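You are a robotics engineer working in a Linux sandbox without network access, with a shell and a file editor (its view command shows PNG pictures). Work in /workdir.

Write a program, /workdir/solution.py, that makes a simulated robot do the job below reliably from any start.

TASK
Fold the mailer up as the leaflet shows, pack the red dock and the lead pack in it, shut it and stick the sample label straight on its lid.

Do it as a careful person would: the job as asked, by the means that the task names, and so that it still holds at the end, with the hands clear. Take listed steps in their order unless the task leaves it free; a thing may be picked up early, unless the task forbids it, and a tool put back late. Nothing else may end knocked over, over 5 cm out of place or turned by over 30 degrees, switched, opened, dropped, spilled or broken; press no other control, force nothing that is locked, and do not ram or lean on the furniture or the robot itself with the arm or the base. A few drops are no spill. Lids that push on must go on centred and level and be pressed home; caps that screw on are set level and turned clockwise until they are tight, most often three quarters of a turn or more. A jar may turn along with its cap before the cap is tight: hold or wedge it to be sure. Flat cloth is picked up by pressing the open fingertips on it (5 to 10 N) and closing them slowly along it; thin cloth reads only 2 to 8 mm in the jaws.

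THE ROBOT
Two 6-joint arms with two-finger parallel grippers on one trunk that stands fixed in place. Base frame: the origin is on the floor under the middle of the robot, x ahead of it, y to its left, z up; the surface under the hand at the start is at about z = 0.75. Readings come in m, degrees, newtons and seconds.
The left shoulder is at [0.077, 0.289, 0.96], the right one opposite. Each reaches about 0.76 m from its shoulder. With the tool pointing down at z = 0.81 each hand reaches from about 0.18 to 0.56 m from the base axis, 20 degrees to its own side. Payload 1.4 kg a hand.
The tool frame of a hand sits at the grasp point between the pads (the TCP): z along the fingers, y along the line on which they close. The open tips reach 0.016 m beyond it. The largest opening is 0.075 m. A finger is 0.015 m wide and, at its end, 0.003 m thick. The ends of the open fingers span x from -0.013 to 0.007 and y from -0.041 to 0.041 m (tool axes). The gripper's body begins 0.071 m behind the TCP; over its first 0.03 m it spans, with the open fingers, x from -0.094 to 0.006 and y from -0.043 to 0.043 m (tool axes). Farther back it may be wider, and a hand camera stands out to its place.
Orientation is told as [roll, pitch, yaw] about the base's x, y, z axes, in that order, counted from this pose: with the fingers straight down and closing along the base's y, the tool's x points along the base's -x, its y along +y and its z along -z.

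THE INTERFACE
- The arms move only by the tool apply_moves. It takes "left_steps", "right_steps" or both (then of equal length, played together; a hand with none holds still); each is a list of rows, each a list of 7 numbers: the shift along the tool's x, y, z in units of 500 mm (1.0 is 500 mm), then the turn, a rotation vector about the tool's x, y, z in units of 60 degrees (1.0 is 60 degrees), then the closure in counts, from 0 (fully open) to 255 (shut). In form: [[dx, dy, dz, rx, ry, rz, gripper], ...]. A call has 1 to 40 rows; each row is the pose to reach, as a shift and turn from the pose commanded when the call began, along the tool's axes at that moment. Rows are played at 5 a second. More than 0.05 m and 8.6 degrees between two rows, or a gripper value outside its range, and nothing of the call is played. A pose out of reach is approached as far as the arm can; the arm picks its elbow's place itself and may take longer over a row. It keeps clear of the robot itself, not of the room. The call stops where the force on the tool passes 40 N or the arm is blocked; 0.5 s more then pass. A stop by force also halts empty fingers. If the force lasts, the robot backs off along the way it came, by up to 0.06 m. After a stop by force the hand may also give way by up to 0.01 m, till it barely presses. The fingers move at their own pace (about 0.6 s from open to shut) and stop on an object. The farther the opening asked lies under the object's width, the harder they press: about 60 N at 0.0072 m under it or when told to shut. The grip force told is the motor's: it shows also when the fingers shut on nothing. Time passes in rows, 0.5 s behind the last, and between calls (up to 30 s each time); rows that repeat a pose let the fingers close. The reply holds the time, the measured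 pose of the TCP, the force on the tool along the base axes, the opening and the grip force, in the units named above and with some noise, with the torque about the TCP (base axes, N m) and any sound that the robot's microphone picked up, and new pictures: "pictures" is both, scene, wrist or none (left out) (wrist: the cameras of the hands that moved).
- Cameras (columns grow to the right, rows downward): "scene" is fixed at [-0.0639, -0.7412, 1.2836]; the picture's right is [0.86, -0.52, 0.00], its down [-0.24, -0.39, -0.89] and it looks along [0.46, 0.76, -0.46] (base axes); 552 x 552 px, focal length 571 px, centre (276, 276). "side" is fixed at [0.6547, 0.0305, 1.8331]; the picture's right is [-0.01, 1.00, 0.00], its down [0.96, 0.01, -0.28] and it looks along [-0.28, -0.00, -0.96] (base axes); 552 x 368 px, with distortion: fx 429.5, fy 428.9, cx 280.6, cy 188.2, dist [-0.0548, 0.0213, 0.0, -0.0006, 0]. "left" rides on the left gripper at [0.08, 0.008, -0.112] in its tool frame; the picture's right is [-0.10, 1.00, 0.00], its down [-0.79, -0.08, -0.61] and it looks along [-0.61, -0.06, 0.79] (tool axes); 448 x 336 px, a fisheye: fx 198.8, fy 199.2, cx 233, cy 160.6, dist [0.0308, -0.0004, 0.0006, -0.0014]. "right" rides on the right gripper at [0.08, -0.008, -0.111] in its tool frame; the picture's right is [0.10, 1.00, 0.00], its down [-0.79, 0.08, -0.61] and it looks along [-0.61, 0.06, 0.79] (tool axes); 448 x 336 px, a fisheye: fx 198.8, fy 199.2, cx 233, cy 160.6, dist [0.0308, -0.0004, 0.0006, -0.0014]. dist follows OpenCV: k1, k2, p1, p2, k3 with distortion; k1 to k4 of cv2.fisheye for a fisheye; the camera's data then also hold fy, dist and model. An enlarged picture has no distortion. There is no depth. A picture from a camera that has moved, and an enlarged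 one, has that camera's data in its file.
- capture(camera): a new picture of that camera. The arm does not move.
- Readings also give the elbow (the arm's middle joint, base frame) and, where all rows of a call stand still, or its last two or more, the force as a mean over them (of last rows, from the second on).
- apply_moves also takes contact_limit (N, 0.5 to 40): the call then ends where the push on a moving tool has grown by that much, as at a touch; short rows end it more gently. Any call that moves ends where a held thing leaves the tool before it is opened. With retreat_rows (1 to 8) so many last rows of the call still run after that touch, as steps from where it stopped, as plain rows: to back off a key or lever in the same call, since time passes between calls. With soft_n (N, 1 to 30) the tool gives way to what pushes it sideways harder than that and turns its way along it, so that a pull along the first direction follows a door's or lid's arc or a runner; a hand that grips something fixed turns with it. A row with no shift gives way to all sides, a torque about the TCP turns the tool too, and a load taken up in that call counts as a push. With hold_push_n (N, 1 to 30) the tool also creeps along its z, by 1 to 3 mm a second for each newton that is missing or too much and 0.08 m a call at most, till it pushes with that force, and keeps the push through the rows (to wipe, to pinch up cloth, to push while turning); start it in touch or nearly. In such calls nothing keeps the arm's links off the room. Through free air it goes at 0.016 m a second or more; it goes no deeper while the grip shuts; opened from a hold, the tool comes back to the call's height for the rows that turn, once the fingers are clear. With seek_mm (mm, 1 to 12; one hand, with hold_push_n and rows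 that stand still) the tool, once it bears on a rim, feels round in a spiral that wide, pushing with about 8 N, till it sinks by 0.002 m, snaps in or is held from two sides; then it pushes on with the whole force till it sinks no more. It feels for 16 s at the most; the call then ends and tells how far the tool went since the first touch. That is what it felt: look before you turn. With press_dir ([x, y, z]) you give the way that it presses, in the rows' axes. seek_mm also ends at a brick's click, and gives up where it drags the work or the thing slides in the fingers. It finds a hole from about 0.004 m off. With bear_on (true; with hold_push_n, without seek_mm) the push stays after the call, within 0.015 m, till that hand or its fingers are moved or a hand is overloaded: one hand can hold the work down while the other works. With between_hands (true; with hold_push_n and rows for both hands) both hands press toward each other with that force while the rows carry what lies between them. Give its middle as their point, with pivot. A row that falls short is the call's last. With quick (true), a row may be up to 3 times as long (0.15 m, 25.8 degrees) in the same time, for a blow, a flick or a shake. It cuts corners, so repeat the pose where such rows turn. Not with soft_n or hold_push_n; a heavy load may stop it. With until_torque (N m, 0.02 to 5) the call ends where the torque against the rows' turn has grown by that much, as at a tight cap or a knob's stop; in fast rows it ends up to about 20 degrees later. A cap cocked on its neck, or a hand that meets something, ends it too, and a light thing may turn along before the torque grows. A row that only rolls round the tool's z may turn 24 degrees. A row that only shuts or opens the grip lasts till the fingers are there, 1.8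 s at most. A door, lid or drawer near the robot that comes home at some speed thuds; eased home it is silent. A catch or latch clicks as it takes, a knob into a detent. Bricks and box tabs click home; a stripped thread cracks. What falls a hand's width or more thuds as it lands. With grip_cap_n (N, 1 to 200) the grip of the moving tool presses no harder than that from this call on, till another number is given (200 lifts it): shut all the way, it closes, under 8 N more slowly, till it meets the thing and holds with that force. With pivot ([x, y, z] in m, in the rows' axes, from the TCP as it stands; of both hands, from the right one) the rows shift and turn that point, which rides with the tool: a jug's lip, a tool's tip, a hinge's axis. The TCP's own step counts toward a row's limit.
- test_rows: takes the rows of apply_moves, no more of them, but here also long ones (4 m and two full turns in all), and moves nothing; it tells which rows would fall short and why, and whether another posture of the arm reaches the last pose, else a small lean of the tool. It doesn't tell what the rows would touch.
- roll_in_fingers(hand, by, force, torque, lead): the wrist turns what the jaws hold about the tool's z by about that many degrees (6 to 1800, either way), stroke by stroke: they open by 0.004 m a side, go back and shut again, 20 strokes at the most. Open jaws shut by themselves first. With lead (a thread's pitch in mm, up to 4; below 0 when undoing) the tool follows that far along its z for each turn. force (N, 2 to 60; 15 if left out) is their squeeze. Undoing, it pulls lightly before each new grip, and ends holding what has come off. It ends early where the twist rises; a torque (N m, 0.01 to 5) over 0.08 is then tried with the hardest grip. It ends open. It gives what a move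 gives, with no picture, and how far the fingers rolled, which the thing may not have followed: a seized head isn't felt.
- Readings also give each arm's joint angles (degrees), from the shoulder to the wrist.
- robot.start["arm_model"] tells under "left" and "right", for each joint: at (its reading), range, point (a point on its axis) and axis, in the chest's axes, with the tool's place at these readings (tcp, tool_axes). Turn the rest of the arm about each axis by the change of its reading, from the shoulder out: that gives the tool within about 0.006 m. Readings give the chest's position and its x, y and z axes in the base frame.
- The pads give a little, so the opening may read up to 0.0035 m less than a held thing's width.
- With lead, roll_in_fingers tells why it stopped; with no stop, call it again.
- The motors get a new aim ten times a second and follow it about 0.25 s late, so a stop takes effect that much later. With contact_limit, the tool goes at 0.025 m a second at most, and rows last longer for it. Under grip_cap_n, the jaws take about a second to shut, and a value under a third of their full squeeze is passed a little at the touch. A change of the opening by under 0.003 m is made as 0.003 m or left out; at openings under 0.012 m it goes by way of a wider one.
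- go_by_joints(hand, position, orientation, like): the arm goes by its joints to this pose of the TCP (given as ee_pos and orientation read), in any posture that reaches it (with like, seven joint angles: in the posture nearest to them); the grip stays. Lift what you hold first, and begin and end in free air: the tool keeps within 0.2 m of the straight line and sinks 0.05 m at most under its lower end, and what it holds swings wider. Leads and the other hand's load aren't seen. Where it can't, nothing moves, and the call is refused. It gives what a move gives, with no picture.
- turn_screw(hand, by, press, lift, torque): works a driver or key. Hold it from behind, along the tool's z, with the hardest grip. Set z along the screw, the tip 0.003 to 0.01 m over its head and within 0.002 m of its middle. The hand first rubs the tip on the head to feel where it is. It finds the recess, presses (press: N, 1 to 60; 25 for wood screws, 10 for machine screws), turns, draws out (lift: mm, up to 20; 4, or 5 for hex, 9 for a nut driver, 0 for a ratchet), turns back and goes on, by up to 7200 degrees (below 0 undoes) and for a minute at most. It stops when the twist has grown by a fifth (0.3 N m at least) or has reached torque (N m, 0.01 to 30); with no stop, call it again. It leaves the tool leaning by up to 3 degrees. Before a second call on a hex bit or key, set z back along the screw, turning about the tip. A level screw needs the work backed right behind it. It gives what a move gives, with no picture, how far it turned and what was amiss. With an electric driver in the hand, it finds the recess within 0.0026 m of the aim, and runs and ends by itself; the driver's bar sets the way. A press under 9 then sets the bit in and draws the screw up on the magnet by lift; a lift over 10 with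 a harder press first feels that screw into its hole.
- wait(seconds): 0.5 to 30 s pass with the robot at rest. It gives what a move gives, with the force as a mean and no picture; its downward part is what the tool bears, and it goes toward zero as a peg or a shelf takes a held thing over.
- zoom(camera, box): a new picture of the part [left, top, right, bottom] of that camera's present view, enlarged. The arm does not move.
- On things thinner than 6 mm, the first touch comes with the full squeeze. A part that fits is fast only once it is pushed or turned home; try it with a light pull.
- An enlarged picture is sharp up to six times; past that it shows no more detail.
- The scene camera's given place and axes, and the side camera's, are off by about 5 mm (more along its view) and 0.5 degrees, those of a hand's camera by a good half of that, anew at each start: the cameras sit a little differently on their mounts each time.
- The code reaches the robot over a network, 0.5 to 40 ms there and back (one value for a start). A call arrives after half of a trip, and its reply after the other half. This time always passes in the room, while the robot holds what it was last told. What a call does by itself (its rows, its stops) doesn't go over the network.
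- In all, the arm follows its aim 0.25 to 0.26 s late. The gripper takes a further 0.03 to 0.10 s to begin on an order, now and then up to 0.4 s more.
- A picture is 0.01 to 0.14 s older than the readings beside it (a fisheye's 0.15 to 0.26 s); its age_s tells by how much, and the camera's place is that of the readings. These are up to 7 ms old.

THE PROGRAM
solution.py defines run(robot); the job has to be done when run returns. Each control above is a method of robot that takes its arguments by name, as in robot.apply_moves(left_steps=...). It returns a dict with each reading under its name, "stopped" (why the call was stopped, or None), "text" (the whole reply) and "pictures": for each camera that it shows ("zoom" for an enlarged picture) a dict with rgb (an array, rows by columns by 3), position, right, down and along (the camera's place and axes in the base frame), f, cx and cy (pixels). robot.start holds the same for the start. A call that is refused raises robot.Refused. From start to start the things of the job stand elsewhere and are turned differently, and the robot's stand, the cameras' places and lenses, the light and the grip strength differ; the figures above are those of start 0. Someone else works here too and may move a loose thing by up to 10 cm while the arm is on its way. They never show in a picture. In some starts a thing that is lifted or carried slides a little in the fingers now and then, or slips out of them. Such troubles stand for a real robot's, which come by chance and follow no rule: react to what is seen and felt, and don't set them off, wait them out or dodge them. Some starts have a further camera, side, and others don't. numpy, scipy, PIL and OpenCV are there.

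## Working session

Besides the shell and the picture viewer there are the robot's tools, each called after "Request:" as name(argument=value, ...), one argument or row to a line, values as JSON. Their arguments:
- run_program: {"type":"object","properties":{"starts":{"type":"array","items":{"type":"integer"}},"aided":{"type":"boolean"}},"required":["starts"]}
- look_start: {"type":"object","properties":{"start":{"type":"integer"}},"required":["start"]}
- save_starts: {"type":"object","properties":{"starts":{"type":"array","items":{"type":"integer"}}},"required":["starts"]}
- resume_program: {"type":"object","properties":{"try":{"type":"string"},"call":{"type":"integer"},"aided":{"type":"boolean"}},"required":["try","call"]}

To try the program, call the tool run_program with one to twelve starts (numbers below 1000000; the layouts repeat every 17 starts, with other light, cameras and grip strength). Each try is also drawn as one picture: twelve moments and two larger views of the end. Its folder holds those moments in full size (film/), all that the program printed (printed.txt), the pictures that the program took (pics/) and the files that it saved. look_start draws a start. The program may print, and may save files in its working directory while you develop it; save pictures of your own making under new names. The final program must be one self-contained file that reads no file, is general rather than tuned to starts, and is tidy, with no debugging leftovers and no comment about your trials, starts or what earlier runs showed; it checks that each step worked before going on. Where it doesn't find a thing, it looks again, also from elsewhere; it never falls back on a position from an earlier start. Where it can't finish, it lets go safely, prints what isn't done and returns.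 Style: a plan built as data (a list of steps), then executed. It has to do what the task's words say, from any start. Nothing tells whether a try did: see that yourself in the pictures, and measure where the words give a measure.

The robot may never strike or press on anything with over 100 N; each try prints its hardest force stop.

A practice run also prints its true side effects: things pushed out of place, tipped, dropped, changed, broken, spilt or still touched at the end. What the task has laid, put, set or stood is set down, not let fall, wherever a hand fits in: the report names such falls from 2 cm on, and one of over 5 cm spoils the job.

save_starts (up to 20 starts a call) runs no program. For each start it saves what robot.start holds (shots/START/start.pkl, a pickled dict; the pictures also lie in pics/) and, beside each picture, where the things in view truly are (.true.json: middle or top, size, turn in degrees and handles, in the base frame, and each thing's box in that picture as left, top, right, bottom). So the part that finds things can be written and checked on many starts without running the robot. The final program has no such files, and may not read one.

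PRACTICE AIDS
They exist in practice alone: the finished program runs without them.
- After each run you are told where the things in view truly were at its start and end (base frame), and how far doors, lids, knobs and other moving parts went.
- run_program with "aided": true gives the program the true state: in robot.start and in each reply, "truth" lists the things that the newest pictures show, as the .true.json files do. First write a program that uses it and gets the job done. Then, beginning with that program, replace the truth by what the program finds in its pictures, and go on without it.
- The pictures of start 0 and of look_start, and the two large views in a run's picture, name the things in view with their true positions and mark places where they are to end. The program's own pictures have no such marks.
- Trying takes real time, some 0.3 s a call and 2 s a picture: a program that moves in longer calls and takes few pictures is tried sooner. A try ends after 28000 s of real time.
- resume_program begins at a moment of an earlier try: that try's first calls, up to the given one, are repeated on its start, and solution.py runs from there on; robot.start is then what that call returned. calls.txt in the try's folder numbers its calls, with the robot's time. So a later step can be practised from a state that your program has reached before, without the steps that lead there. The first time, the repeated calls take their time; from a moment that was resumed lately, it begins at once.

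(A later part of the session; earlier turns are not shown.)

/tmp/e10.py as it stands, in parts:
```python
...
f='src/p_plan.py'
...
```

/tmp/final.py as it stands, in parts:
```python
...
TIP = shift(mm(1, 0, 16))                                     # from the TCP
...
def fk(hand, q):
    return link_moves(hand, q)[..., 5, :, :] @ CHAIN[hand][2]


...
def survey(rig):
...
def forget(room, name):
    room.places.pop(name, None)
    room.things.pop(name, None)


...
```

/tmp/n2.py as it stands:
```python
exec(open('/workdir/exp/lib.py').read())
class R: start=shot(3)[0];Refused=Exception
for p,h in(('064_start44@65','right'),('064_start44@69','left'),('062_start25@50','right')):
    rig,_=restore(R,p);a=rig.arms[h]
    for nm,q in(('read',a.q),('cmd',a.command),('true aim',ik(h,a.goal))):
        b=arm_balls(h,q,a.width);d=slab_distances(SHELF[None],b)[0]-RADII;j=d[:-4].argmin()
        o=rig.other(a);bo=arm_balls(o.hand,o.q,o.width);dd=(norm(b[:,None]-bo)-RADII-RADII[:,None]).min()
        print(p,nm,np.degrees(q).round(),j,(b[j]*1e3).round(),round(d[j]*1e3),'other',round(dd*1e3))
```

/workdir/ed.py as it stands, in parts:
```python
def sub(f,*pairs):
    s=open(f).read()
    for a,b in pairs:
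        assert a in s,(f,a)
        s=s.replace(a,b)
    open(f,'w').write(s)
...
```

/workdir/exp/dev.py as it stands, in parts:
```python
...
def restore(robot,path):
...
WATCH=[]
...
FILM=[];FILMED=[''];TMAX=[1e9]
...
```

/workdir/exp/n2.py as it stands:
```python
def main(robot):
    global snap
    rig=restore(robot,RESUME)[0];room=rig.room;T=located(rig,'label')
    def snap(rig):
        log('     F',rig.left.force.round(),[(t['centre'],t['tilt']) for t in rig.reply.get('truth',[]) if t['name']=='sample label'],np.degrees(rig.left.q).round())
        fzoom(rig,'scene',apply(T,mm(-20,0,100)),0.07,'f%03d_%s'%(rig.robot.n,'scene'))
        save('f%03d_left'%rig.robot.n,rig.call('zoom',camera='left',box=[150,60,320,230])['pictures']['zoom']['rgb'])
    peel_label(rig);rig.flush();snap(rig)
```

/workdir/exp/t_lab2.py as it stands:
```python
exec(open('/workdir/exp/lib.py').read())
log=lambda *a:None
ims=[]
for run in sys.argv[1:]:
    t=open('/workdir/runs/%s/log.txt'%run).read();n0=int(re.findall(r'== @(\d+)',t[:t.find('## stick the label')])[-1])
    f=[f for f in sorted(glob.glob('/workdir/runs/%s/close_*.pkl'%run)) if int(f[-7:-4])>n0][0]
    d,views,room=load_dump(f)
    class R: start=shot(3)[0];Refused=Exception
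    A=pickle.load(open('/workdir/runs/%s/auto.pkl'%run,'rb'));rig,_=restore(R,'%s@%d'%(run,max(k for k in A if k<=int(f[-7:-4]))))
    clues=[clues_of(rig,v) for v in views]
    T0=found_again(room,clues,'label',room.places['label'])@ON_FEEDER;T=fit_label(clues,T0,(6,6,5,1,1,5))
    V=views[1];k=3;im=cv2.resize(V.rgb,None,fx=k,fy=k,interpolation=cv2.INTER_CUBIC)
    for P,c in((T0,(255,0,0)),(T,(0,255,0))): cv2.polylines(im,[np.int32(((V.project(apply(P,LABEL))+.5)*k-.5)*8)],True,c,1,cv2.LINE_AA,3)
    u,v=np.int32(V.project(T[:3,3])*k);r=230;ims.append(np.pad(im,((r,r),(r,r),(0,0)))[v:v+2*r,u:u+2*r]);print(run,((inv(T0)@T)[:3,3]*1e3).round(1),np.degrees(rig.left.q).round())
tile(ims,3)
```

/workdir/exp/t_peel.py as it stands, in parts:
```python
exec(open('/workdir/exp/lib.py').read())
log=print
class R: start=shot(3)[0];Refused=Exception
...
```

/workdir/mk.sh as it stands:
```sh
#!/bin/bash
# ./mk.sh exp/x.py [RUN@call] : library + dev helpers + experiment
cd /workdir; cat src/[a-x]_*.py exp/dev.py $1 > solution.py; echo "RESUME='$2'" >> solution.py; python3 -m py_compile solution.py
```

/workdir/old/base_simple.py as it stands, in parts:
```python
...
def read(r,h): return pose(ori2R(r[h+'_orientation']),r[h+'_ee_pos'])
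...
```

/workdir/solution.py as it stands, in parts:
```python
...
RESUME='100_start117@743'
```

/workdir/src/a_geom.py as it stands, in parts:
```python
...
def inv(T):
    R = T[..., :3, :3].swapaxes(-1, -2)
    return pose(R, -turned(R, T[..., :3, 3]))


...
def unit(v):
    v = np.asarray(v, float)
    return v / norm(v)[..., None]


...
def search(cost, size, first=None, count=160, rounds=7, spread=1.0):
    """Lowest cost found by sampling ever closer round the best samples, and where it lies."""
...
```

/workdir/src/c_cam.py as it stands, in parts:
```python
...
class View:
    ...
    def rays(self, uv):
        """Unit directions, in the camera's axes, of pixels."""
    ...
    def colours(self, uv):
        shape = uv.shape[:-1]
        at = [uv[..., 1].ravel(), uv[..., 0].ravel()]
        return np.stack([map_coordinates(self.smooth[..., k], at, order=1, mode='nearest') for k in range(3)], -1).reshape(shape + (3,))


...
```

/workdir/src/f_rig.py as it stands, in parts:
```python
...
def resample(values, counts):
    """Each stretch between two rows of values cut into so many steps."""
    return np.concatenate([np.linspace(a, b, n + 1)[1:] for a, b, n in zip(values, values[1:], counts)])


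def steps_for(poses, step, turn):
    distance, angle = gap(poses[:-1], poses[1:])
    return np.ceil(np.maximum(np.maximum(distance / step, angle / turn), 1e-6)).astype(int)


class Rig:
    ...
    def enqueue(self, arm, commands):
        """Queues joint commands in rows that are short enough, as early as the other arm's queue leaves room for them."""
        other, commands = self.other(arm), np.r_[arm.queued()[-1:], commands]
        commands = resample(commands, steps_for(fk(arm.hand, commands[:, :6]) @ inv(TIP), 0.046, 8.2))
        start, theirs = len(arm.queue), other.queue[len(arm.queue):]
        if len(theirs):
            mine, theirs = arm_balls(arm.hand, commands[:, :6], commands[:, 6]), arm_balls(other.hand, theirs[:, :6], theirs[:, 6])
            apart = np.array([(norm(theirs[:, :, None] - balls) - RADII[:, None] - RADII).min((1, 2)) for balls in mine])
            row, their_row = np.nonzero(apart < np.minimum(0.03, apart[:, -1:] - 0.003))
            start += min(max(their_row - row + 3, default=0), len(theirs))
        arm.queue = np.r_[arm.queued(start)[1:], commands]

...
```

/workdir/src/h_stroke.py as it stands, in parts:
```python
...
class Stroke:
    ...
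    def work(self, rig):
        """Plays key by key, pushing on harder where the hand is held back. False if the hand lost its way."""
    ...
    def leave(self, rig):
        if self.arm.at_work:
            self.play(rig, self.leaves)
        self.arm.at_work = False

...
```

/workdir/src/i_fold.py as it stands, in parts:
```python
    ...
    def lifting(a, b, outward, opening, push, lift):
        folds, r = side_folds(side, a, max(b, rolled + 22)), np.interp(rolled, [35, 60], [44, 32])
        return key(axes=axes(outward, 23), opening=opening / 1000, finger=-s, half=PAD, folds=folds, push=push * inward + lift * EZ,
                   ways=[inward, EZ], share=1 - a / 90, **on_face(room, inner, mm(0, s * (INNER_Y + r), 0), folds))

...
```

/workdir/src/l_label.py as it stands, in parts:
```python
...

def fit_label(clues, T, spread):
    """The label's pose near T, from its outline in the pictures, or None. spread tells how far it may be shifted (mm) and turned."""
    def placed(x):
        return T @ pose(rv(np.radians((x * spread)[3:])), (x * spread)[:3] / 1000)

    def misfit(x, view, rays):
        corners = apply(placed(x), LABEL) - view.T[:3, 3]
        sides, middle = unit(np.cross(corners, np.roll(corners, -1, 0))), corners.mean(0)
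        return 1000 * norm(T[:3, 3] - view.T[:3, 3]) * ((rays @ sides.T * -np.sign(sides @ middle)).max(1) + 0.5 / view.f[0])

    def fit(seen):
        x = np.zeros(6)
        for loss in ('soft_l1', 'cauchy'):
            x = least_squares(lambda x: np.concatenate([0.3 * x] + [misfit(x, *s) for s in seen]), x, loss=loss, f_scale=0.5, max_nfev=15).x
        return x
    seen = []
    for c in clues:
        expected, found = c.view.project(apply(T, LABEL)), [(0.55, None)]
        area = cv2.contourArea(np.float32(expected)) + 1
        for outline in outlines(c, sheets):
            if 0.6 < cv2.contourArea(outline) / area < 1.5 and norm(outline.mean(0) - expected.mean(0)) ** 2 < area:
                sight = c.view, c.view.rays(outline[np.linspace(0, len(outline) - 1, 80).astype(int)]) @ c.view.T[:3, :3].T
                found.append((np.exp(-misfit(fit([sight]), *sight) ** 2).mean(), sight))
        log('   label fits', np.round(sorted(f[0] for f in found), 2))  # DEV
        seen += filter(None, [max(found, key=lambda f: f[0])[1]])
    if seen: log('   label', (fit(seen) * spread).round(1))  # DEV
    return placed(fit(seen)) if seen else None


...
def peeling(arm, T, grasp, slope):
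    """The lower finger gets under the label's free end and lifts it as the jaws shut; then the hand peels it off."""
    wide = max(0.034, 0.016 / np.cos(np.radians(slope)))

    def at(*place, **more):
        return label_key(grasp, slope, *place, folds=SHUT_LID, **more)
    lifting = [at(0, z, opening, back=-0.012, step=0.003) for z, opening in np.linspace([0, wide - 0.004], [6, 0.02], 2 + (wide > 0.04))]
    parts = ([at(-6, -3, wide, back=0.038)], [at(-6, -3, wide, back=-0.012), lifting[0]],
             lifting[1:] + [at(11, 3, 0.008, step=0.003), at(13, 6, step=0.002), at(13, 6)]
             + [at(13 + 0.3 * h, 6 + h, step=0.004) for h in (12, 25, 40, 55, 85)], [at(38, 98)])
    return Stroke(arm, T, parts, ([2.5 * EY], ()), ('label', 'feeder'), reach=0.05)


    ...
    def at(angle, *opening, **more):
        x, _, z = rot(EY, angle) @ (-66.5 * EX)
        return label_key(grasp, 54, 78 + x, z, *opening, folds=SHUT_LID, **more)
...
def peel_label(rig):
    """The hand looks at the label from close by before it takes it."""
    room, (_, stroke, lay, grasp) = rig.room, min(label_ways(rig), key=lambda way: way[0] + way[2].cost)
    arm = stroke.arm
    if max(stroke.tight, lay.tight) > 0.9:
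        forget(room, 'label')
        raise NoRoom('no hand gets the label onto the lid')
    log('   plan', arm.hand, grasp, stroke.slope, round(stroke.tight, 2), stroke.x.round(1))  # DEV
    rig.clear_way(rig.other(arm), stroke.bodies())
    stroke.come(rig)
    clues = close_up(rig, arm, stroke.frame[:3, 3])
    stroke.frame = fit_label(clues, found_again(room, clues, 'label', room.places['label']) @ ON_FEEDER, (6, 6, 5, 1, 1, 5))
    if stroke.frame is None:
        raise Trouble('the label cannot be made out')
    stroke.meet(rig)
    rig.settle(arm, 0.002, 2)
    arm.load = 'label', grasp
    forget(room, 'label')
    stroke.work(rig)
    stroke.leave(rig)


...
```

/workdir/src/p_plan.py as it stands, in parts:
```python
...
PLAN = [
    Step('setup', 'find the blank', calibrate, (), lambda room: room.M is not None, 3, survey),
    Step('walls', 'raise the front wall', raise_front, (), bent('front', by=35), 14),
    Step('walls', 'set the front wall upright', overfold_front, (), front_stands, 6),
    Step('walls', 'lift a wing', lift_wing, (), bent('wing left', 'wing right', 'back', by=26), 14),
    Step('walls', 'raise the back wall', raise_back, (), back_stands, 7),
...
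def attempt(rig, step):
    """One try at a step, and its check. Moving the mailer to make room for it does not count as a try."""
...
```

View /workdir/v/a.png

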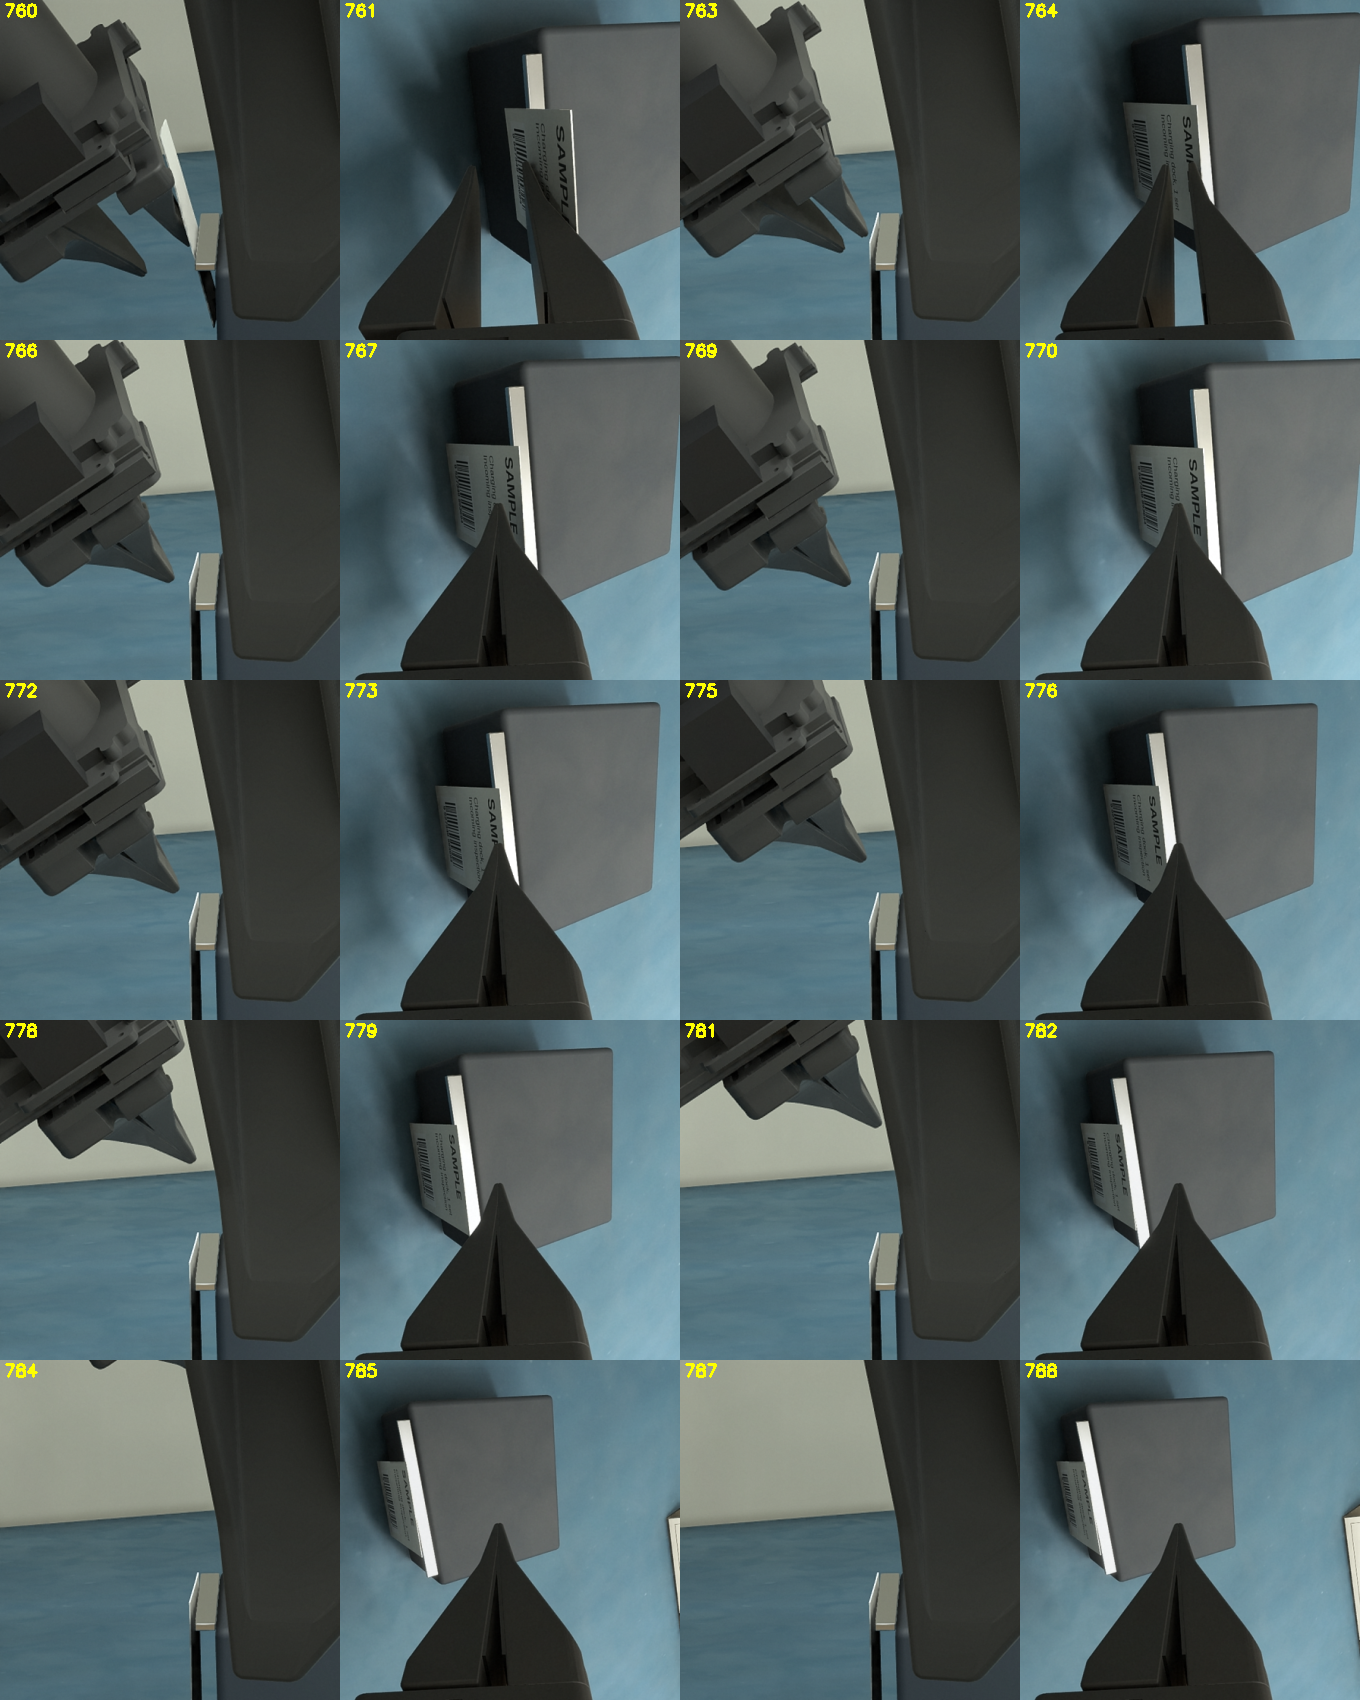

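```bash
cd /workdir && rm v/a.png; ls runs/100_start117/close*; python3 - <<'EOF'
s=open('exp/t_lab2.py').read()
s=s.replace("""n0=int(re.findall(r'== @(\\d+)',t[:t.find('## stick the label')])[-1])""","""n0=int(re.search(r'\\d+ @(\\d+) \\[',t[t.find('## stick the label'):])[1])""").replace("if int(f[-7:-4])>n0][0]","if int(f[-7:-4])<n0][-1]").replace("log=lambda *a:None","log=print")
open('exp/t_lab2.py','w').write(s)
EOF
python3 exp/t_lab2.py 100_start117 100_start120 100_start112 100_start106 098_start103 100_start108 2>&1 | grep -v fits; sed -n '/^def clues_of/,/^$/p;/^def whites/,/^$/p' src/g_*.py
```

```text
runs/100_start117/close_607.pkl
runs/100_start117/close_626.pkl
runs/100_start117/close_629.pkl
runs/100_start117/close_649.pkl
runs/100_start117/close_705.pkl
runs/100_start117/close_708.pkl
runs/100_start117/close_723.pkl
runs/100_start117/close_746.pkl
runs/100_start117/close_759.pkl
runs/100_start117/close_794.pkl
runs/100_start117/close_807.pkl
runs/100_start117/close_810.pkl
runs/100_start117/close_813.pkl
runs/100_start117/close_816.pkl
runs/100_start117/close_819.pkl
runs/100_start117/close_822.pkl
runs/100_start117/close_825.pkl
runs/100_start117/close_828.pkl
runs/100_start117/close_831.pkl
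runs/100_start117/close_834.pkl
runs/100_start117/close_837.pkl
runs/100_start117/close_840.pkl
runs/100_start117/close_848.pkl
   find label 1.2
   close [-1.8  3.6] 0.2
   label [ 2.2 -0.6 -3.5  1.2 -0.7  0.3]
100_start117 [ 2.2 -0.6 -3.5] [  9. -24. 159.  11. 104. -95.]
   find label 1.5
   close [1.9 1.9] -0.4
   label [ 3.8  6.6 -8.1 -0.6  0.2  0.3]
100_start120 [ 3.8  6.6 -8.1] [-19.  37.  81.  43.  80.  31.]
   find label 1.2
   close [-1.7 -3. ] -0.1
   label [ 2.   0.5 -4.1  0.2  0.7 -0. ]
100_start112 [ 2.   0.5 -4.1] [-77.  15. 118.  59.  67.   7.]
   find label 1.3
   close [ 0.9 -2.1] -0.9
   label [ 1.9  0.6 -4.3  0.3 -0.1  0.1]
100_start106 [ 1.9  0.6 -4.3] [-51.  14. 119.  57.  69.  28.]
   find label 1.5
   close [-2.2  4. ] -3.1
   label [ 1.9  5.3 -6.4 -0.1  0.1  0.2]
098_start103 [ 1.9  5.3 -6.4] [-17.  35.  83.  42.  82.  34.]
   find label 1.5
   close [ 2.1 -1.4] -0.4
   label [-0.5 -0.2  1.3  0.3 -0.6 -0.2]
100_start108 [-0.5 -0.2  1.3] [-53.  24. 106.  56.  67.  12.]
def clues_of(rig, view, **options):
    balls = np.concatenate([arm_balls(arm.hand, ik(arm.hand, arm.pose), arm.width) for arm in rig.arms.values()])
    return Clues(view, balls, rig.room.things.values(), **options)

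def whites(view):
    low, high = view.smooth.min(-1), view.smooth.max(-1)
    return [(low > level) & (low > 0.72 * high) for level in (70, 100, 130, 160, 195)]
```

View /workdir/v/a.png

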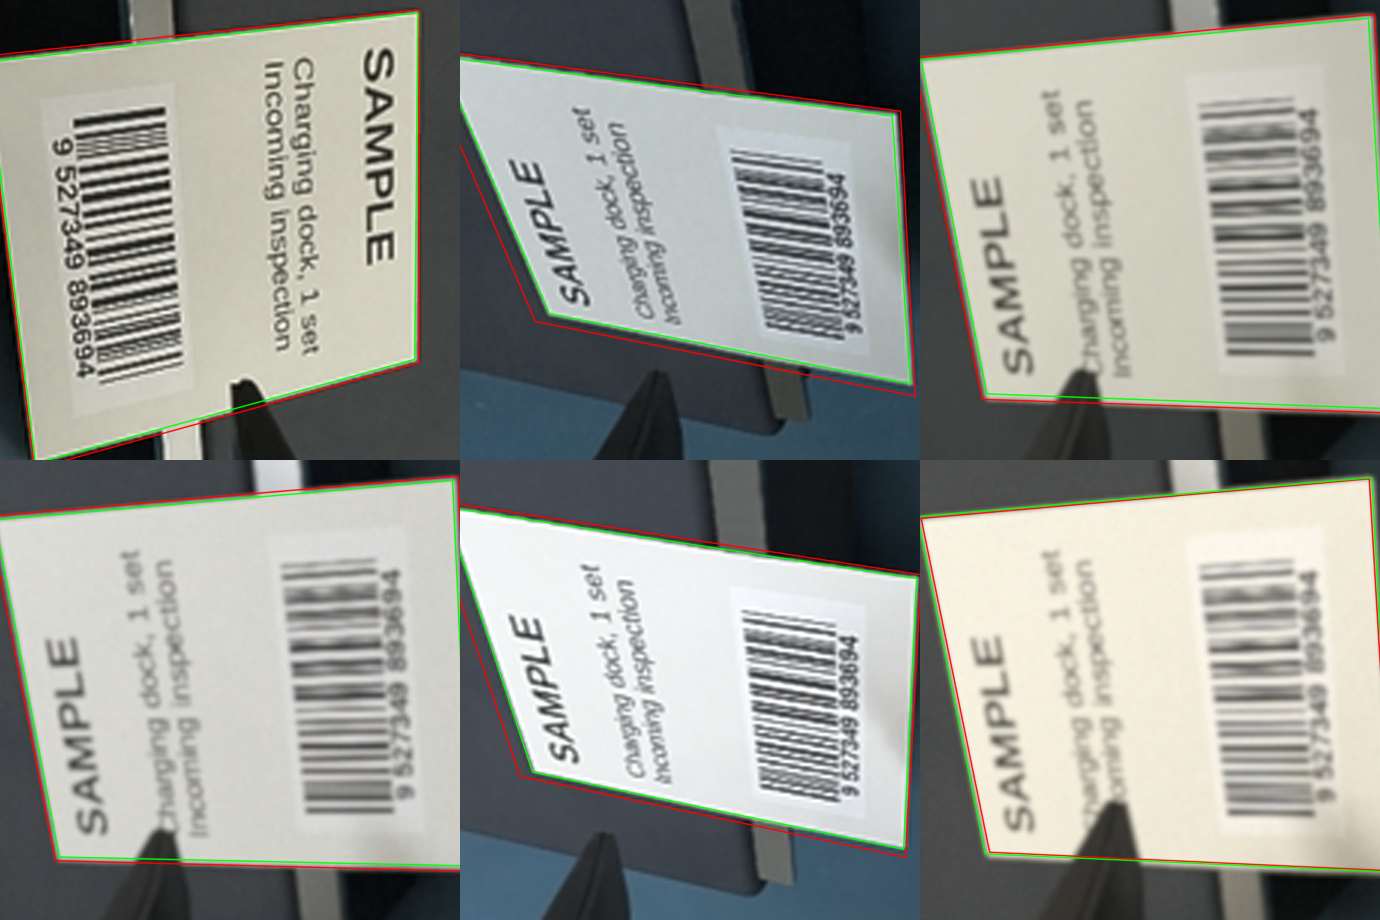

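```bash
cd /workdir && sed -n '/def colours/,/^$/p' src/c_cam.py; cat ed.py; PYTHONPATH=. python3 - <<'EOF'
from ed import *
sub('src/l_label.py',
('''def fit_label(clues, T, spread):''','''def sharpened(view, outline):
    """Points round a light patch, each moved across its outline to where the light falls off most steeply."""
    n, steps = np.linspace(0, len(outline) - 1, 80).astype(int), np.linspace(-4, 4, 17)
    outward = unit((np.roll(outline, -4, 0) - np.roll(outline, 4, 0))[n, ::-1] * [-1, 1] + 1e-6)
    light = view.colours(outline[n, None] + steps[:, None] * outward[:, None]).sum(-1)
    fall = np.maximum(-np.gradient(light, axis=1), 1) ** 2
    return outline[n] + (fall @ steps / fall.sum(1))[:, None] * outward


def fit_label(clues, T, spread):'''),
("((rays @ sides.T * -np.sign(sides @ middle)).max(1) + 0.5 / view.f[0])","(rays @ sides.T * -np.sign(sides @ middle)).max(1)"),
("c.view.rays(outline[np.linspace(0, len(outline) - 1, 80).astype(int)])","c.view.rays(sharpened(c.view, outline))"))
EOF
python3 exp/t_lab2.py $(cd runs; for d in 089* 098* 100*; do grep -q "## stick the label" $d/log.txt && echo $d; done) 2>&1 | grep  start | cut -c1-50 | paste - - 
```

```text
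    def colours(self, uv):
        shape = uv.shape[:-1]
        at = [uv[..., 1].ravel(), uv[..., 0].ravel()]
        return np.stack([map_coordinates(self.smooth[..., k], at, order=1, mode='nearest') for k in range(3)], -1).reshape(shape + (3,))

def sub(f,*pairs):
    s=open(f).read()
    for a,b in pairs:
        assert a in s,(f,a)
        s=s.replace(a,b)
    open(f,'w').write(s)
def block(f,first,nxt,new):
    s=open(f).read();a=s.index(first);b=s.index(nxt,a+1) if nxt else len(s)
    open(f,'w').write(s[:a]+new+s[b:])
089_start77 [-2.2  1.   2. ] [ 17.  -6. 156.  -3. 	089_start78 [ 0.2 -0.  -0.6] [-78.  32. 103.  74. 
089_start79 [-2.6  1.4  2.5] [ 38.  -2. 152.  -5. 	089_start81 [-0.2  0.1  0. ] [ 17.  -2. 141.  40. 
089_start82 [-0.4 -0.2  0.9] [-27.  25. 101.  40. 	089_start83 [ 0.7 -1.  -2.9] [  -6.  -11.  139.   
089_start85 [-3.6  1.9  3.5] [ 23.   1. 149. -11. 	089_start87 [-0.9  0.6  0.8] [ 20.  13. 139. -19. 
089_start89 [ 1.4  1.3 -2.8] [-48.  -5. 135.  43. 	098_start100 [-0.   0.1 -0.5] [  8. -25. 159.  12.
098_start102 [-2.4  1.3  2.2] [ 23.   1. 149. -11.	098_start103 [ 1.8  5.2 -6.3] [-17.  35.  83.  42.
098_start104 [-1.   0.5  0.7] [ 19.  13. 138. -19.	098_start94 [-2.8  1.3  2.6] [ 17.  -6. 156.  -3. 
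098_start96 [-2.8  1.6  2.7] [ 37.  -1. 152.  -7. 	098_start98 [-0.7  0.3  0.7] [ 17.  -2. 141.  40. 
098_start99 [-0.3 -0.3  0.6] [-27.  25. 100.  41. 	100_start105 [ 0.1  0.  -0. ] [-44.  24. 105.  59.
100_start106 [ 0.4  0.1 -0.9] [-51.  14. 119.  57.	100_start107 [ 0.9 -1.  -2.7] [-28. -18. 145.  38.
100_start108 [-1.5 -0.4  2.9] [-53.  24. 106.  56.	100_start109 [-3.2  1.8  3.3] [ -1.   4. 148. -15.
100_start112 [-0.2 -0.   0.2] [-77.  15. 118.  59.	100_start114 [-3.9  0.7  3.6] [ -20.   -2.  161.  
100_start117 [ 1.  -0.3 -2. ] [  9. -24. 159.  11.	100_start120 [ 2.9  5.4 -6.7] [-19.  37.  81.  43.
100_start121 [-0.9  0.5  0.5] [ 17.  10. 142. -19.	
```

```bash
cd /workdir && PYTHONPATH=. python3 - <<'EOF'
from ed import *
sub('src/l_label.py',
("    wide = max(0.034, 0.016 / np.cos(np.radians(slope)))\n","    wide, up = max(0.034, 0.019 / np.cos(np.radians(slope)) - 0.004), 1.5 * (slope > 50)\n"),
("np.linspace([0, wide - 0.004], [6, 0.02], 2 + (wide > 0.04))","np.linspace([up, wide - 0.004], [6 + up, 0.02], 2 + (wide > 0.04))"),
("[at(-6, -3, wide, back=-0.012), lifting[0]]","[at(-6, 2 * up - 3, wide, back=-0.012), lifting[0]]"),
("""    arm.load = 'label', grasp
    forget(room, 'label')
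    stroke.work(rig)
    stroke.leave(rig)
""","""    forget(room, 'label')
    try:
        stroke.work(rig)
    finally:
        arm.load = ('label', grasp) if arm.width < 0.004 else None
    stroke.leave(rig)
"""))
EOF
./mk.sh exp/n2.py 100_start117@702
```

```text
(no output)
```

Request:
resume_program(
  try="100_start117",
  call=702,
  aided=true,
)

```text
start 117: the program ran to its end; ended at 1213 s after 35 calls; force stops 0; side effects: sample label is still touched; picture: runs/102_start117/film.png
truly, at the start (base frame, m): mailer middle [0.344, 0.068, 0.751], turned -74.0 degrees; red dock middle [0.565, -0.26, 0.778], turned 112.0 degrees; mailer inside top [0.347, 0.069, 0.752], turned -74.0 degrees; lead pack middle [0.477, -0.291, 0.764], turned 106.0 degrees; sample label middle [0.384, 0.352, 0.825], turned -101.0 degrees; mailer left outer wall middle [0.312, 0.177, 0.751], turned to -0.0 degrees (shut 90.0, open 0.0); mailer left back ear middle [0.394, 0.187, 0.751], turned to 0.0 degrees (shut 90.0, open 0.0); mailer left wall top middle [0.303, 0.21, 0.751], turned to -0.0 degrees (shut 90.0, open 0.0); mailer left inner wall middle [0.294, 0.242, 0.751], turned to -0.0 degrees (shut 90.0, open 0.0); mailer back wall middle [0.423, 0.091, 0.751], turned to -0.0 degrees (shut 90.0, open 0.0); mailer left front ear middle [0.238, 0.143, 0.751], turned to -0.0 degrees (shut 90.0, open 0.0); mailer left lid wing middle [0.476, 0.206, 0.751], turned to 0.0 degrees (shut 90.0, open 0.0); label feeder middle [0.426, 0.344, 0.787], turned -101.0 degrees; mailer front wall middle [0.264, 0.045, 0.751], turned to 0.0 degrees (shut 90.0, open 0.0); mailer lid middle [0.502, 0.114, 0.751], turned to -0.0 degrees (shut 90.0, open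 0.0); mailer right front ear middle [0.293, -0.051, 0.751], turned to -0.0 degrees (shut 90.0, open 0.0)
truly, at the end (base frame, m): mailer middle [0.381, -0.026, 0.751], turned -88.0 degrees; red dock middle [0.388, -0.001, 0.776], turned 90.0 degrees; lead pack middle [0.391, -0.051, 0.762], turned 91.0 degrees; sample label middle [0.389, 0.348, 0.907], turned -100.0 degrees; mailer right wall top middle [0.383, -0.105, 0.815], turned to 90.9 degrees (shut 90.0, open 0.0); mailer right outer wall middle [0.383, -0.107, 0.783], turned to 89.6 degrees (shut 90.0, open 0.0); mailer right lid wing middle [0.383, -0.096, 0.789], turned to 96.9 degrees (shut 90.0, open 0.0); mailer right inner wall middle [0.383, -0.102, 0.784], turned to 88.4 degrees (shut 90.0, open 0.0); label feeder middle [0.426, 0.344, 0.787], turned -101.0 degrees; mailer right back ear middle [0.411, -0.104, 0.781], turned to 89.5 degrees (shut 90.0, open 0.0); mailer lid middle [0.381, -0.026, 0.813], turned to 91.5 degrees (shut 90.0, open 0.0); mailer front wall middle [0.329, -0.028, 0.783], turned to 89.4 degrees (shut 90.0, open 0.0); mailer tuck flap middle [0.331, -0.028, 0.782], turned to 88.1 degrees (shut 90.0, open 0.0); mailer back wall middle [0.431, -0.025, 0.783], turned to 90.9 degrees (shut 90.0, open 0.0); sample tray middle [0.523, -0.275, 0.756], turned 109.0 degrees; mailer left wall top middle [0.379, 0.052, 0.815], turned to 95.2 degrees (shut 90.0, open 0.0)
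truly, parts that move: mailer left outer wall turns from 90 (shut) to 0 (open) degrees: -0 at the start, -0 to 93.3 on the way, 89.6 at the end; mailer left back ear turns from 90 (shut) to 0 (open) degrees: 0 at the start, -50.4 to 151.6 on the way, 89.5 at the end; mailer left wall top turns from 90 (shut) to 0 (open) degrees: -0 at the start, -0.1 to 96.3 on the way, 95.2 at the end; mailer left inner wall turns from 90 (shut) to 0 (open) degrees: -0 at the start, -0.1 to 131.2 on the way, 84.2 at the end; mailer back wall turns from 90 (shut) to 0 (open) degrees: -0 at the start, -0 to 155.5 on the way, 90.9 at the end; mailer left front ear turns from 90 (shut) to 0 (open) degrees: -0 at the start, -10.5 to 154.7 on the way, 89.5 at the end; mailer left lid wing turns from 90 (shut) to 0 (open) degrees: 0 at the start, 0 to 165.5 on the way, 98 at the end; mailer front wall turns from 90 (shut) to 0 (open) degrees: 0 at the start, 0 to 143.2 on the way, 89.4 at the end
```

```bash
cd /workdir && for s in 105 107; do echo ---- $s; sed -n '/## roll in the left wall/,/## kink the right/p' runs/100_start$s/log.txt | grep -v "find \|near\|plan" | cut -c1-150 | awk '/^##/{h=$0} (h~/roll/ || /^==|^##/)' | grep -v "^##" | head -62; done; cat > exp/m3.py <<'EOF'
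def main(robot):
    rig=restore(robot,RESUME)[0]
    WATCH[:]=['front','back'];TMAX[0]=1800;FILM[:]=['scene','left']
    attempt(rig,[s for s in PLAN if s.name=='roll in the left wall'][0])
EOF
./mk.sh exp/m3.py 100_start110@455
```

```text
---- 105
   place 3.5 1.2 0.95 [ 0.396 -0.006] -11
     6 @281 [-1. -2. -3.] [0. 0.] -99 [] 85/79/41/0 w 2 0
     7 @282 [ 0. -0. -1.] [-0.2 -0.3] -99 [] 85/79/41/0 w 2 0
== @287 t524 q0.74/1 back=80 BEL=87 BER=91 front=85 FEL=88 FER=90 IL=16(21) lid=-52 TL=7(1) WL=43 M 397 -5 -11
     4 @301 [-4.  2. -2.] [0. 0.] 9/12/49 [4, 12, 48] 83/79/41/0 w 0 0
     5 @302 [-0. -0.  2.] [-0.2 -0.4] 34/9/40 [26, 12, 44] 83/79/41/0 w 0 0
     6 @303 [-1. -1.  1.] [-0.3  0.1] 61/7/36 [50, 12, 42] 83/79/41/0 w 30 30
     7 @304 [-0. -1. -1.] [-0.2  0.3] 82/7/36 [72, 12, 42] 83/79/41/0 w 64 64
     8 @305 [ 2. -0. -0.] [0.  0.1] 90/12/48 [86, 12, 48] 83/79/41/0 w 64 64
     9 @306 [ 3. -2.  4.] [0.] 96/15/64 [90, 12, 61] 80/79/41/0 w 57 58
     10 @307 [3. 5. 2.] [0.7] 105/14/68 [90, 12, 79] 73/71/41/0 w 52 52
     11 @308 [ 5.  9. -1.] [1.] 113/14/78 [90, 12, 100] 68/66/41/0 w 46 46
   ! 309 stopped in row 3 (left hand): the held thing left the tool; the commanded pose is now the measured one
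     12 @310 [  1.  12. -16.] [0.8] 114/12/88 [90, 12, 125] 67/66/41/0 w 37 36
   ! 311 stopped in row 2 (left hand): the held thing left the tool; the commanded pose is now the measured one
   ! 312 stopped in row 3 (left hand): the held thing left the tool; the commanded pose is now the measured one
     13 @313 [-16.  18. -26.] [-2.4] 124/-1/116 [90, 32, 125] 59/56/41/0 w 26 26
TROUBLE the left hand lost its way
TIPPED 0.5
     2 @326 [2. 1. 6.] [] -99 [] 75/73/41/0 w 0 0
     3 @327 [-0.  1.  3.] [] -99 [] 72/73/41/0 w 0 0
     4 @328 [4. 1. 7.] [] -99 [] 69/72/41/0 w 0 0
     5 @329 [ 5. -0.  7.] [] -99 [] 69/72/41/0 w 0 0
== @334 t595 q0.58/1 back=75(72?) BEL=90 BER=90 front=69 FEL=90 FER=85(90) IL=90(59) lid=-54 OL=87(53) TL=90(0) WL=54(41?) M 399 6 -20
== @346 t620 q0.68/1 back=73 BEL=88 BER=90 front=71 FEL=89 FER=90 IL=88(59) lid=-51 OL=59(53) TL=90(0) WL=42 M 394 5 -19
== @358 t647 q0.68/1 back=72 BEL=87 BER=90 front=71 FEL=88 FER=90 IL=87(64) lid=-51 OL=65(70) TL=92(2) WL=40 M 393 5 -19
     2 @363 [7. 6. 4.] [0. 0.] 83/3/76 [72, 53, 125] 71/72/40/0 w 58 58
     3 @364 [4. 6. 4.] [1.3] 100/2/65 [90, 53, 125] 72/72/40/0 w 58 58
     4 @365 [2. 5. 5.] [2.1] 99/2/70 [90, 12, 61] 72/72/40/0 w 58 58
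     5 @366 [3. 4. 5.] [3.1] 99/4/87 [90, 12, 79] 72/71/40/0 w 52 52
     6 @367 [1. 5. 1.] [4.1] 100/6/101 [90, 12, 100] 71/70/40/0 w 46 46
   ! 368 stopped in row 3 (left hand): the held thing left the tool; the commanded pose is now the measured one
     7 @369 [ -9.   4. -14.] [4.3] 98/8/112 [90, 12, 125] 71/70/40/0 w 36 36
     8 @370 [ -6.   7. -28.] [1.5] 97/0/123 [90, 32, 125] 71/69/40/0 w 33 26
TROUBLE the left hand lost its way
== @378 t675 q0.71/1 back=70 BEL=87 BER=90 front=70 FEL=89 FER=90 IL=52(70) lid=-52 OL=72 TL=32(12) WL=42 M 395 5 -19
== @390 t701 q0.74/1 back=69 BEL=88 BER=90 front=84(92?) FEL=90 FER=90 IL=50(70) lid=-51 OL=71 TL=34(12) WL=42 M 393 6 -19
== @400 t725 q0.69/1 back=80(91?) BEL=86 BER=91 front=84 FEL=89 FER=90 IL=50(70) lid=-52 OL=71 TL=35(12) WL=43 M 392 6 -19
     2 @406 [6. 8. 3.] [0. 0.] 80/12/70 [72, 12, 72] 84/79/40/0 w 58 58
     3 @407 [4. 3. 4.] [1.1] 92/12/70 [90, 12, 72] 84/79/40/0 w 58 58
     4 @408 [3. 3. 5.] [1.9] 93/12/70 [90, 12, 61] 84/79/40/0 w 58 58
     5 @409 [3. 4. 4.] [2.8] 93/13/81 [90, 12, 79] 84/79/40/0 w 52 52
     6 @410 [3. 5. 0.] [3.6] 96/15/93 [90, 12, 100] 80/79/40/0 w 46 46
   ! 411 stopped in row 3 (left hand): the held thing left the tool; the commanded pose is now the measured one
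     7 @412 [-3.  2. -5.] [3.6] 92/18/116 [90, 12, 125] 76/76/40/0 w 34 36
     8 @413 [-5.  2. -8.] [2.5] 90/28/127 [90, 32, 125] 76/76/40/0 w 26 26
     9 @414 [-4.  4. -7.] [1.1] 90/51/128 [90, 55, 125] 77/76/40/0 w 6 2
     10 @415 [-3. -0. -8.] [] 90/52/127 [90, 90, 90] 77/76/40/0 w 6 2
     11 @416 [-5. -0. -8.] [] 90/52/127 [90, 90, 90] 77/76/40/0 w 6 2
     12 @417 [-4.  2.  1.] [] 90/47/128 [90, 90, 90] 77/76/40/0 w 10 2
     13 @418 [2. 3. 7.] [] 90/49/120 [90, 90, 90] 77/77/40/0 w 16 2
     2 @424 [ 0. -0.  1.] [] 79 [92] 79/79/40/0 w 0 0
    again any 90/61/116 79/80/40/0
     2 @431 [11.  6. -2.] [] 81 [92] 81/80/40/0 w 0 0
    again any 90/71/109 82/81/40/0
     2 @439 [ 6.  8. 14.] [] 82 [92] 90/82/40/0 w 0 0
   ! 441 heard: click
    again any 90/89/91 90/83/40/0
== @447 t803 q0.70/1 back=90 BEL=90 BER=92 front=90 FEL=90 FER=90 IL=90 lid=-54 OL=90 TL=90 WL=40 M 385 5 -18
---- 107
   place 15.1 47.4 1.95 [0.407 0.135] -11
     6 @333 [11.  9. -4.] [0. 0.] -99 [] 90/78/0/41 w 1 0
     7 @334 [ 3. -1. -3.] [1.5 1.8] -99 [] 89/78/0/41 w 1 0
== @339 t608 q0.78/1 back=79 BEL=86 BER=91 front=88 FEL=90 FER=90 IL=21(18) lid=-54 WR=42 M 407 137 -10
     4 @353 [-2. -0. -3.] [0. 0.] 6/13/45 [4, 12, 48] 88/78/0/41 w 0 0
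     5 @354 [ 0. -2.  2.] [ 0.2 -0.8] 26/12/43 [26, 12, 44] 88/78/0/41 w 0 0
     6 @355 [ 1. -1.  2.] [ 0.4 -0.4] 52/11/42 [50, 12, 42] 88/78/0/41 w 30 30
     7 @356 [4. 1. 1.] [ 0.4 -0. ] 80/7/35 [72, 12, 42] 88/78/0/41 w 64 64
     8 @357 [4. 0. 3.] [0.3 0.2] 90/13/45 [86, 12, 48] 88/78/0/41 w 64 64
     9 @358 [ 3.  1. -0.] [1.1] 90/16/62 [90, 12, 61] 88/78/0/41 w 58 58
     10 @359 [3. 1. 0.] [1.] 90/16/81 [90, 12, 79] 88/78/0/41 w 52 52
     11 @360 [4. 1. 0.] [1.1] 90/14/103 [90, 12, 100] 88/78/0/41 w 47 46
     12 @361 [5. 0. 2.] [1.3] 90/13/131 [90, 12, 125] 88/78/0/41 w 35 36
     13 @362 [ 3.  1. -0.] [1.9] 90/32/129 [90, 32, 125] 88/78/0/41 w 25 26
     14 @363 [3. 3. 0.] [1.8] 90/52/128 [90, 55, 125] 88/78/0/41 w 6 2
     15 @364 [ 4. -1. -1.] [] 90/54/126 [90, 90, 90] 88/78/0/41 w 6 2
     16 @365 [ 3.  0. -2.] [] 90/51/127 [90, 90, 90] 88/78/0/41 w 7 2
     17 @366 [ 4. -1. -2.] [] 90/51/127 [90, 90, 90] 88/78/0/41 w 7 2
     18 @367 [ 9. -2.  3.] [] 90/53/126 [90, 90, 90] 88/79/0/41 w 7 2
   ! 369 stopped in row 5 (left hand): the force on the tool passed its limit at 44 N (the readings are from after the stop); the commanded pose is no
TROUBLE a move fell short: stopped in row 5 (left hand): the force on the tool passed its limit at 44 N (the readings are from after the stop); the co
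== @379 t667 q0.78/1 back=81 BEL=85 BER=90 front=89 FEL=90 FER=84 IL=75 lid=-55 OL=53 TL=30 WR=41 M 405 132 -9
== @389 t691 q0.77/1 back=81(90?) BEL=84 BER=91 front=89 FEL=89 FER=84 IL=74 lid=-54 OL=52 TL=32 WR=41 M 406 131 -9
     2 @395 [2. 1. 1.] [0. 0.] 58/31/74 [56, 12, 94] 88/81/0/41 w 58 58
     3 @396 [3. 3. 1.] [-0.3  0.3] 77/31/74 [72, 12, 94] 88/80/0/41 w 58 58
     4 @397 [ 4. -0.  2.] [0.9] 90/31/74 [90, 12, 94] 88/80/0/41 w 58 58
     5 @398 [ 4. -0.  2.] [1.4] 90/31/74 [90, 12, 61] 88/80/0/41 w 58 58
     6 @399 [4. 0. 1.] [2.] 90/31/74 [90, 12, 79] 88/80/0/41 w 53 52
     7 @400 [ 3. -0.  0.] [2.4] 90/33/82 [90, 12, 100] 88/80/0/41 w 46 46
     8 @401 [ 3. -0. -2.] [2.5] 90/40/100 [90, 12, 125] 88/80/0/41 w 36 36
     9 @402 [ 3.  1. -0.] [2.1] 90/45/115 [90, 32, 125] 88/80/0/41 w 26 26
     10 @403 [ 3.  3. -0.] [2.] 90/54/125 [90, 55, 125] 88/80/0/41 w 5 2
     11 @404 [ 5. -2. -2.] [] 90/55/124 [90, 90, 90] 88/80/0/41 w 6 2
     12 @405 [ 3. -2. -2.] [] 90/56/124 [90, 90, 90] 88/80/0/41 w 6 2
     13 @406 [ 3. -3. -1.] [] 90/58/122 [90, 90, 90] 88/80/0/41 w 6 2
     14 @407 [ 9. -3.  5.] [] 90/62/118 [90, 90, 90] 88/81/0/41 w 6 2
     2 @412 [3. 2. 1.] [] 83 [92] 88/83/0/41 w 0 0
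   ! 413 heard: click
    again any 90/90/90 88/84/0/41
== @420 t740 q0.67/1 back=90 BEL=90 BER=91 front=90 FEL=90 FER=82 IL=90 lid=-56 OL=90 TL=90 WR=41 M 403 126 -8
== @434 t768 q0.71/1 back=90 BEL=90 BER=91 front=90 FEL=90 FER=91 IL=90 lid=-56 OL=90 TL=90 WR=41 M 403 125 -9
```

Request:
resume_program(
  try="100_start110",
  call=455,
  aided=true,
)

```text
start 110: the program ran to its end; ended at 866 s after 13 calls; force stops 0; side effects: none; picture: runs/103_start110/film.png
truly, at the start (base frame, m): mailer middle [0.282, -0.112, 0.751], turned -110.0 degrees; red dock middle [0.355, -0.444, 0.778], turned 68.0 degrees; mailer inside top [0.285, -0.113, 0.752], turned -110.0 degrees; lead pack middle [0.271, -0.404, 0.764], turned 62.0 degrees; sample label middle [0.439, 0.223, 0.825], turned -112.0 degrees; mailer left front ear middle [0.239, 0.01, 0.751], turned to -0.0 degrees (shut 90.0, open 0.0); mailer left outer wall middle [0.32, -0.005, 0.751], turned to -0.0 degrees (shut 90.0, open 0.0); mailer left wall top middle [0.331, 0.027, 0.751], turned to -0.0 degrees (shut 90.0, open 0.0); sample tray middle [0.315, -0.424, 0.756], turned 65.0 degrees; mailer front wall middle [0.204, -0.084, 0.751], turned to 0.0 degrees (shut 90.0, open 0.0); mailer left inner wall middle [0.342, 0.059, 0.751], turned to -0.0 degrees (shut 90.0, open 0.0); mailer right inner wall middle [0.221, -0.282, 0.751], turned to -0.0 degrees (shut 90.0, open 0.0); mailer right back ear middle [0.324, -0.234, 0.751], turned to 0.0 degrees (shut 90.0, open 0.0); mailer right wall top middle [0.232, -0.25, 0.751], turned to -0.0 degrees (shut 90.0, open 0.0); mailer left back ear middle [0.392, -0.044, 0.751], turned to 0.0 degrees (shut 90.0, open 0.0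); mailer right lid wing middle [0.405, -0.258, 0.751], turned to 0.0 degrees (shut 90.0, open 0.0)
truly, at the end (base frame, m): mailer middle [0.398, -0.044, 0.751], turned -89.0 degrees; red dock middle [0.355, -0.444, 0.778], turned 68.0 degrees; mailer inside top [0.402, -0.044, 0.752], turned -89.0 degrees; lead pack middle [0.271, -0.404, 0.764], turned 62.0 degrees; sample label middle [0.439, 0.223, 0.825], turned -112.0 degrees; mailer left inner wall middle [0.395, 0.054, 0.813], turned to 72.1 degrees (shut 90.0, open 0.0); mailer left wall top middle [0.395, 0.083, 0.798], turned to 39.9 degrees (shut 90.0, open 0.0); mailer left outer wall middle [0.395, 0.06, 0.774], turned to 44.5 degrees (shut 90.0, open 0.0); mailer left front ear middle [0.367, 0.035, 0.781], turned to 87.8 degrees (shut 90.0, open 0.0); mailer left back ear middle [0.434, 0.037, 0.787], turned to 86.5 degrees (shut 90.0, open 0.0); mailer right inner wall middle [0.402, -0.225, 0.752], turned to 0.6 degrees (shut 90.0, open 0.0); mailer right wall top middle [0.401, -0.191, 0.752], turned to 0.4 degrees (shut 90.0, open 0.0); mailer right front ear middle [0.371, -0.124, 0.781], turned to 86.1 degrees (shut 90.0, open 0.0); mailer right back ear middle [0.438, -0.119, 0.786], turned to 94.9 degrees (shut 90.0, open 0.0); mailer right outer wall middle [0.4, -0.157, 0.751], turned to 0.5 degrees (shut 90.0, open 0.0); mailer left lid wing middle [0.513, 0.055, 0.828], turned to -0.2 degrees (shut 90.0, open 0.0)
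truly, parts that move: mailer left front ear turns from 90 (shut) to 0 (open) degrees: -0 at the start, -27.4 to 147.2 on the way, 87.8 at the end; mailer left outer wall turns from 90 (shut) to 0 (open) degrees: -0 at the start, -0 to 91.6 on the way, 44.5 at the end; mailer left wall top turns from 90 (shut) to 0 (open) degrees: -0 at the start, -0 to 73.8 on the way, 39.9 at the end; mailer front wall turns from 90 (shut) to 0 (open) degrees: 0 at the start, 0 to 149.1 on the way, 89.7 at the end; mailer left inner wall turns from 90 (shut) to 0 (open) degrees: -0 at the start, -0 to 128.6 on the way, 72.1 at the end; mailer right inner wall turns from 90 (shut) to 0 (open) degrees: -0 at the start, -0.1 to 0.6 on the way, 0.6 at the end; mailer right back ear turns from 90 (shut) to 0 (open) degrees: 0 at the start, -22.5 to 158.9 on the way, 94.9 at the end; mailer right wall top turns from 90 (shut) to 0 (open) degrees: -0 at the start, -0.1 to 0.9 on the way, 0.4 at the end
While trying to roll in the left wall: a call was refused: row 5 steps farther than a row can; nothing moved.
```

```bash
cd /workdir && sed -n '452,472p' runs/100_start110/calls.txt | tr '\n' ';' | sed 's/  */ /g'; cat runs/103_start110/log.txt | cut -c1-150; PYTHONPATH=. python3 - <<'EOF'
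from ed import *
sub('src/f_rig.py',
("""        commands = resample(commands, steps_for(fk(arm.hand, commands[:, :6]) @ inv(TIP), 0.046, 8.2))
""","""        for step, turn in ((0.046, 8.2), (0.049, 8.5)):
            commands = np.r_[commands[:1], resample(commands, steps_for(fk(arm.hand, commands[:, :6]) @ inv(TIP), step, turn))]
        commands = commands[1:]
"""))
EOF
cat > exp/m3.py <<'EOF'
def main(robot):
    rig=restore(robot,RESUME)[0]
    WATCH[:]=['front','back'];TMAX[0]=1800;FILM[:]=['scene','left']
    survey(rig)
    attempt(rig,[s for s in PLAN if s.name=='roll in the left wall'][0])
EOF
./mk.sh exp/m3.py 100_start110@455
```

```text
452 843.9 s capture;453 844.0 s zoom;454 845.5 s wait;455 848.1 s apply_moves;456 848.1 s capture;457 848.2 s capture;458 848.2 s capture;459 848.3 s capture;460 851.0 s apply_moves;461 851.1 s capture;462 851.1 s capture;463 851.2 s capture;464 851.2 s capture;465 864.2 s apply_moves;466 864.2 s capture;467 865.0 s apply_moves;468 865.8 s apply_moves;469 866.5 s apply_moves;470 869.1 s apply_moves;471 870.2 s apply_moves;472 871.1 s apply_moves;## roll in the left wall
   plan left 0 0.16 [0. 0. 0.] 0.1 [ 0.6  0.4 -0.3  0.1  0.6]
   near 0.49 [-0.1 -8.8  2.7] [-1.8 -1.4 -0.7]
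TROUBLE a call was refused: row 5 steps farther than a row can; nothing moved
== @468 t866 q0.75/1 back=74 BEL=88 BER=97 front=89 FEL=92(88) FER=85 IL=82(72) lid=-55 OL=47 TL=30(40) tuck=-2 WR=36 M 387 -53 0
```

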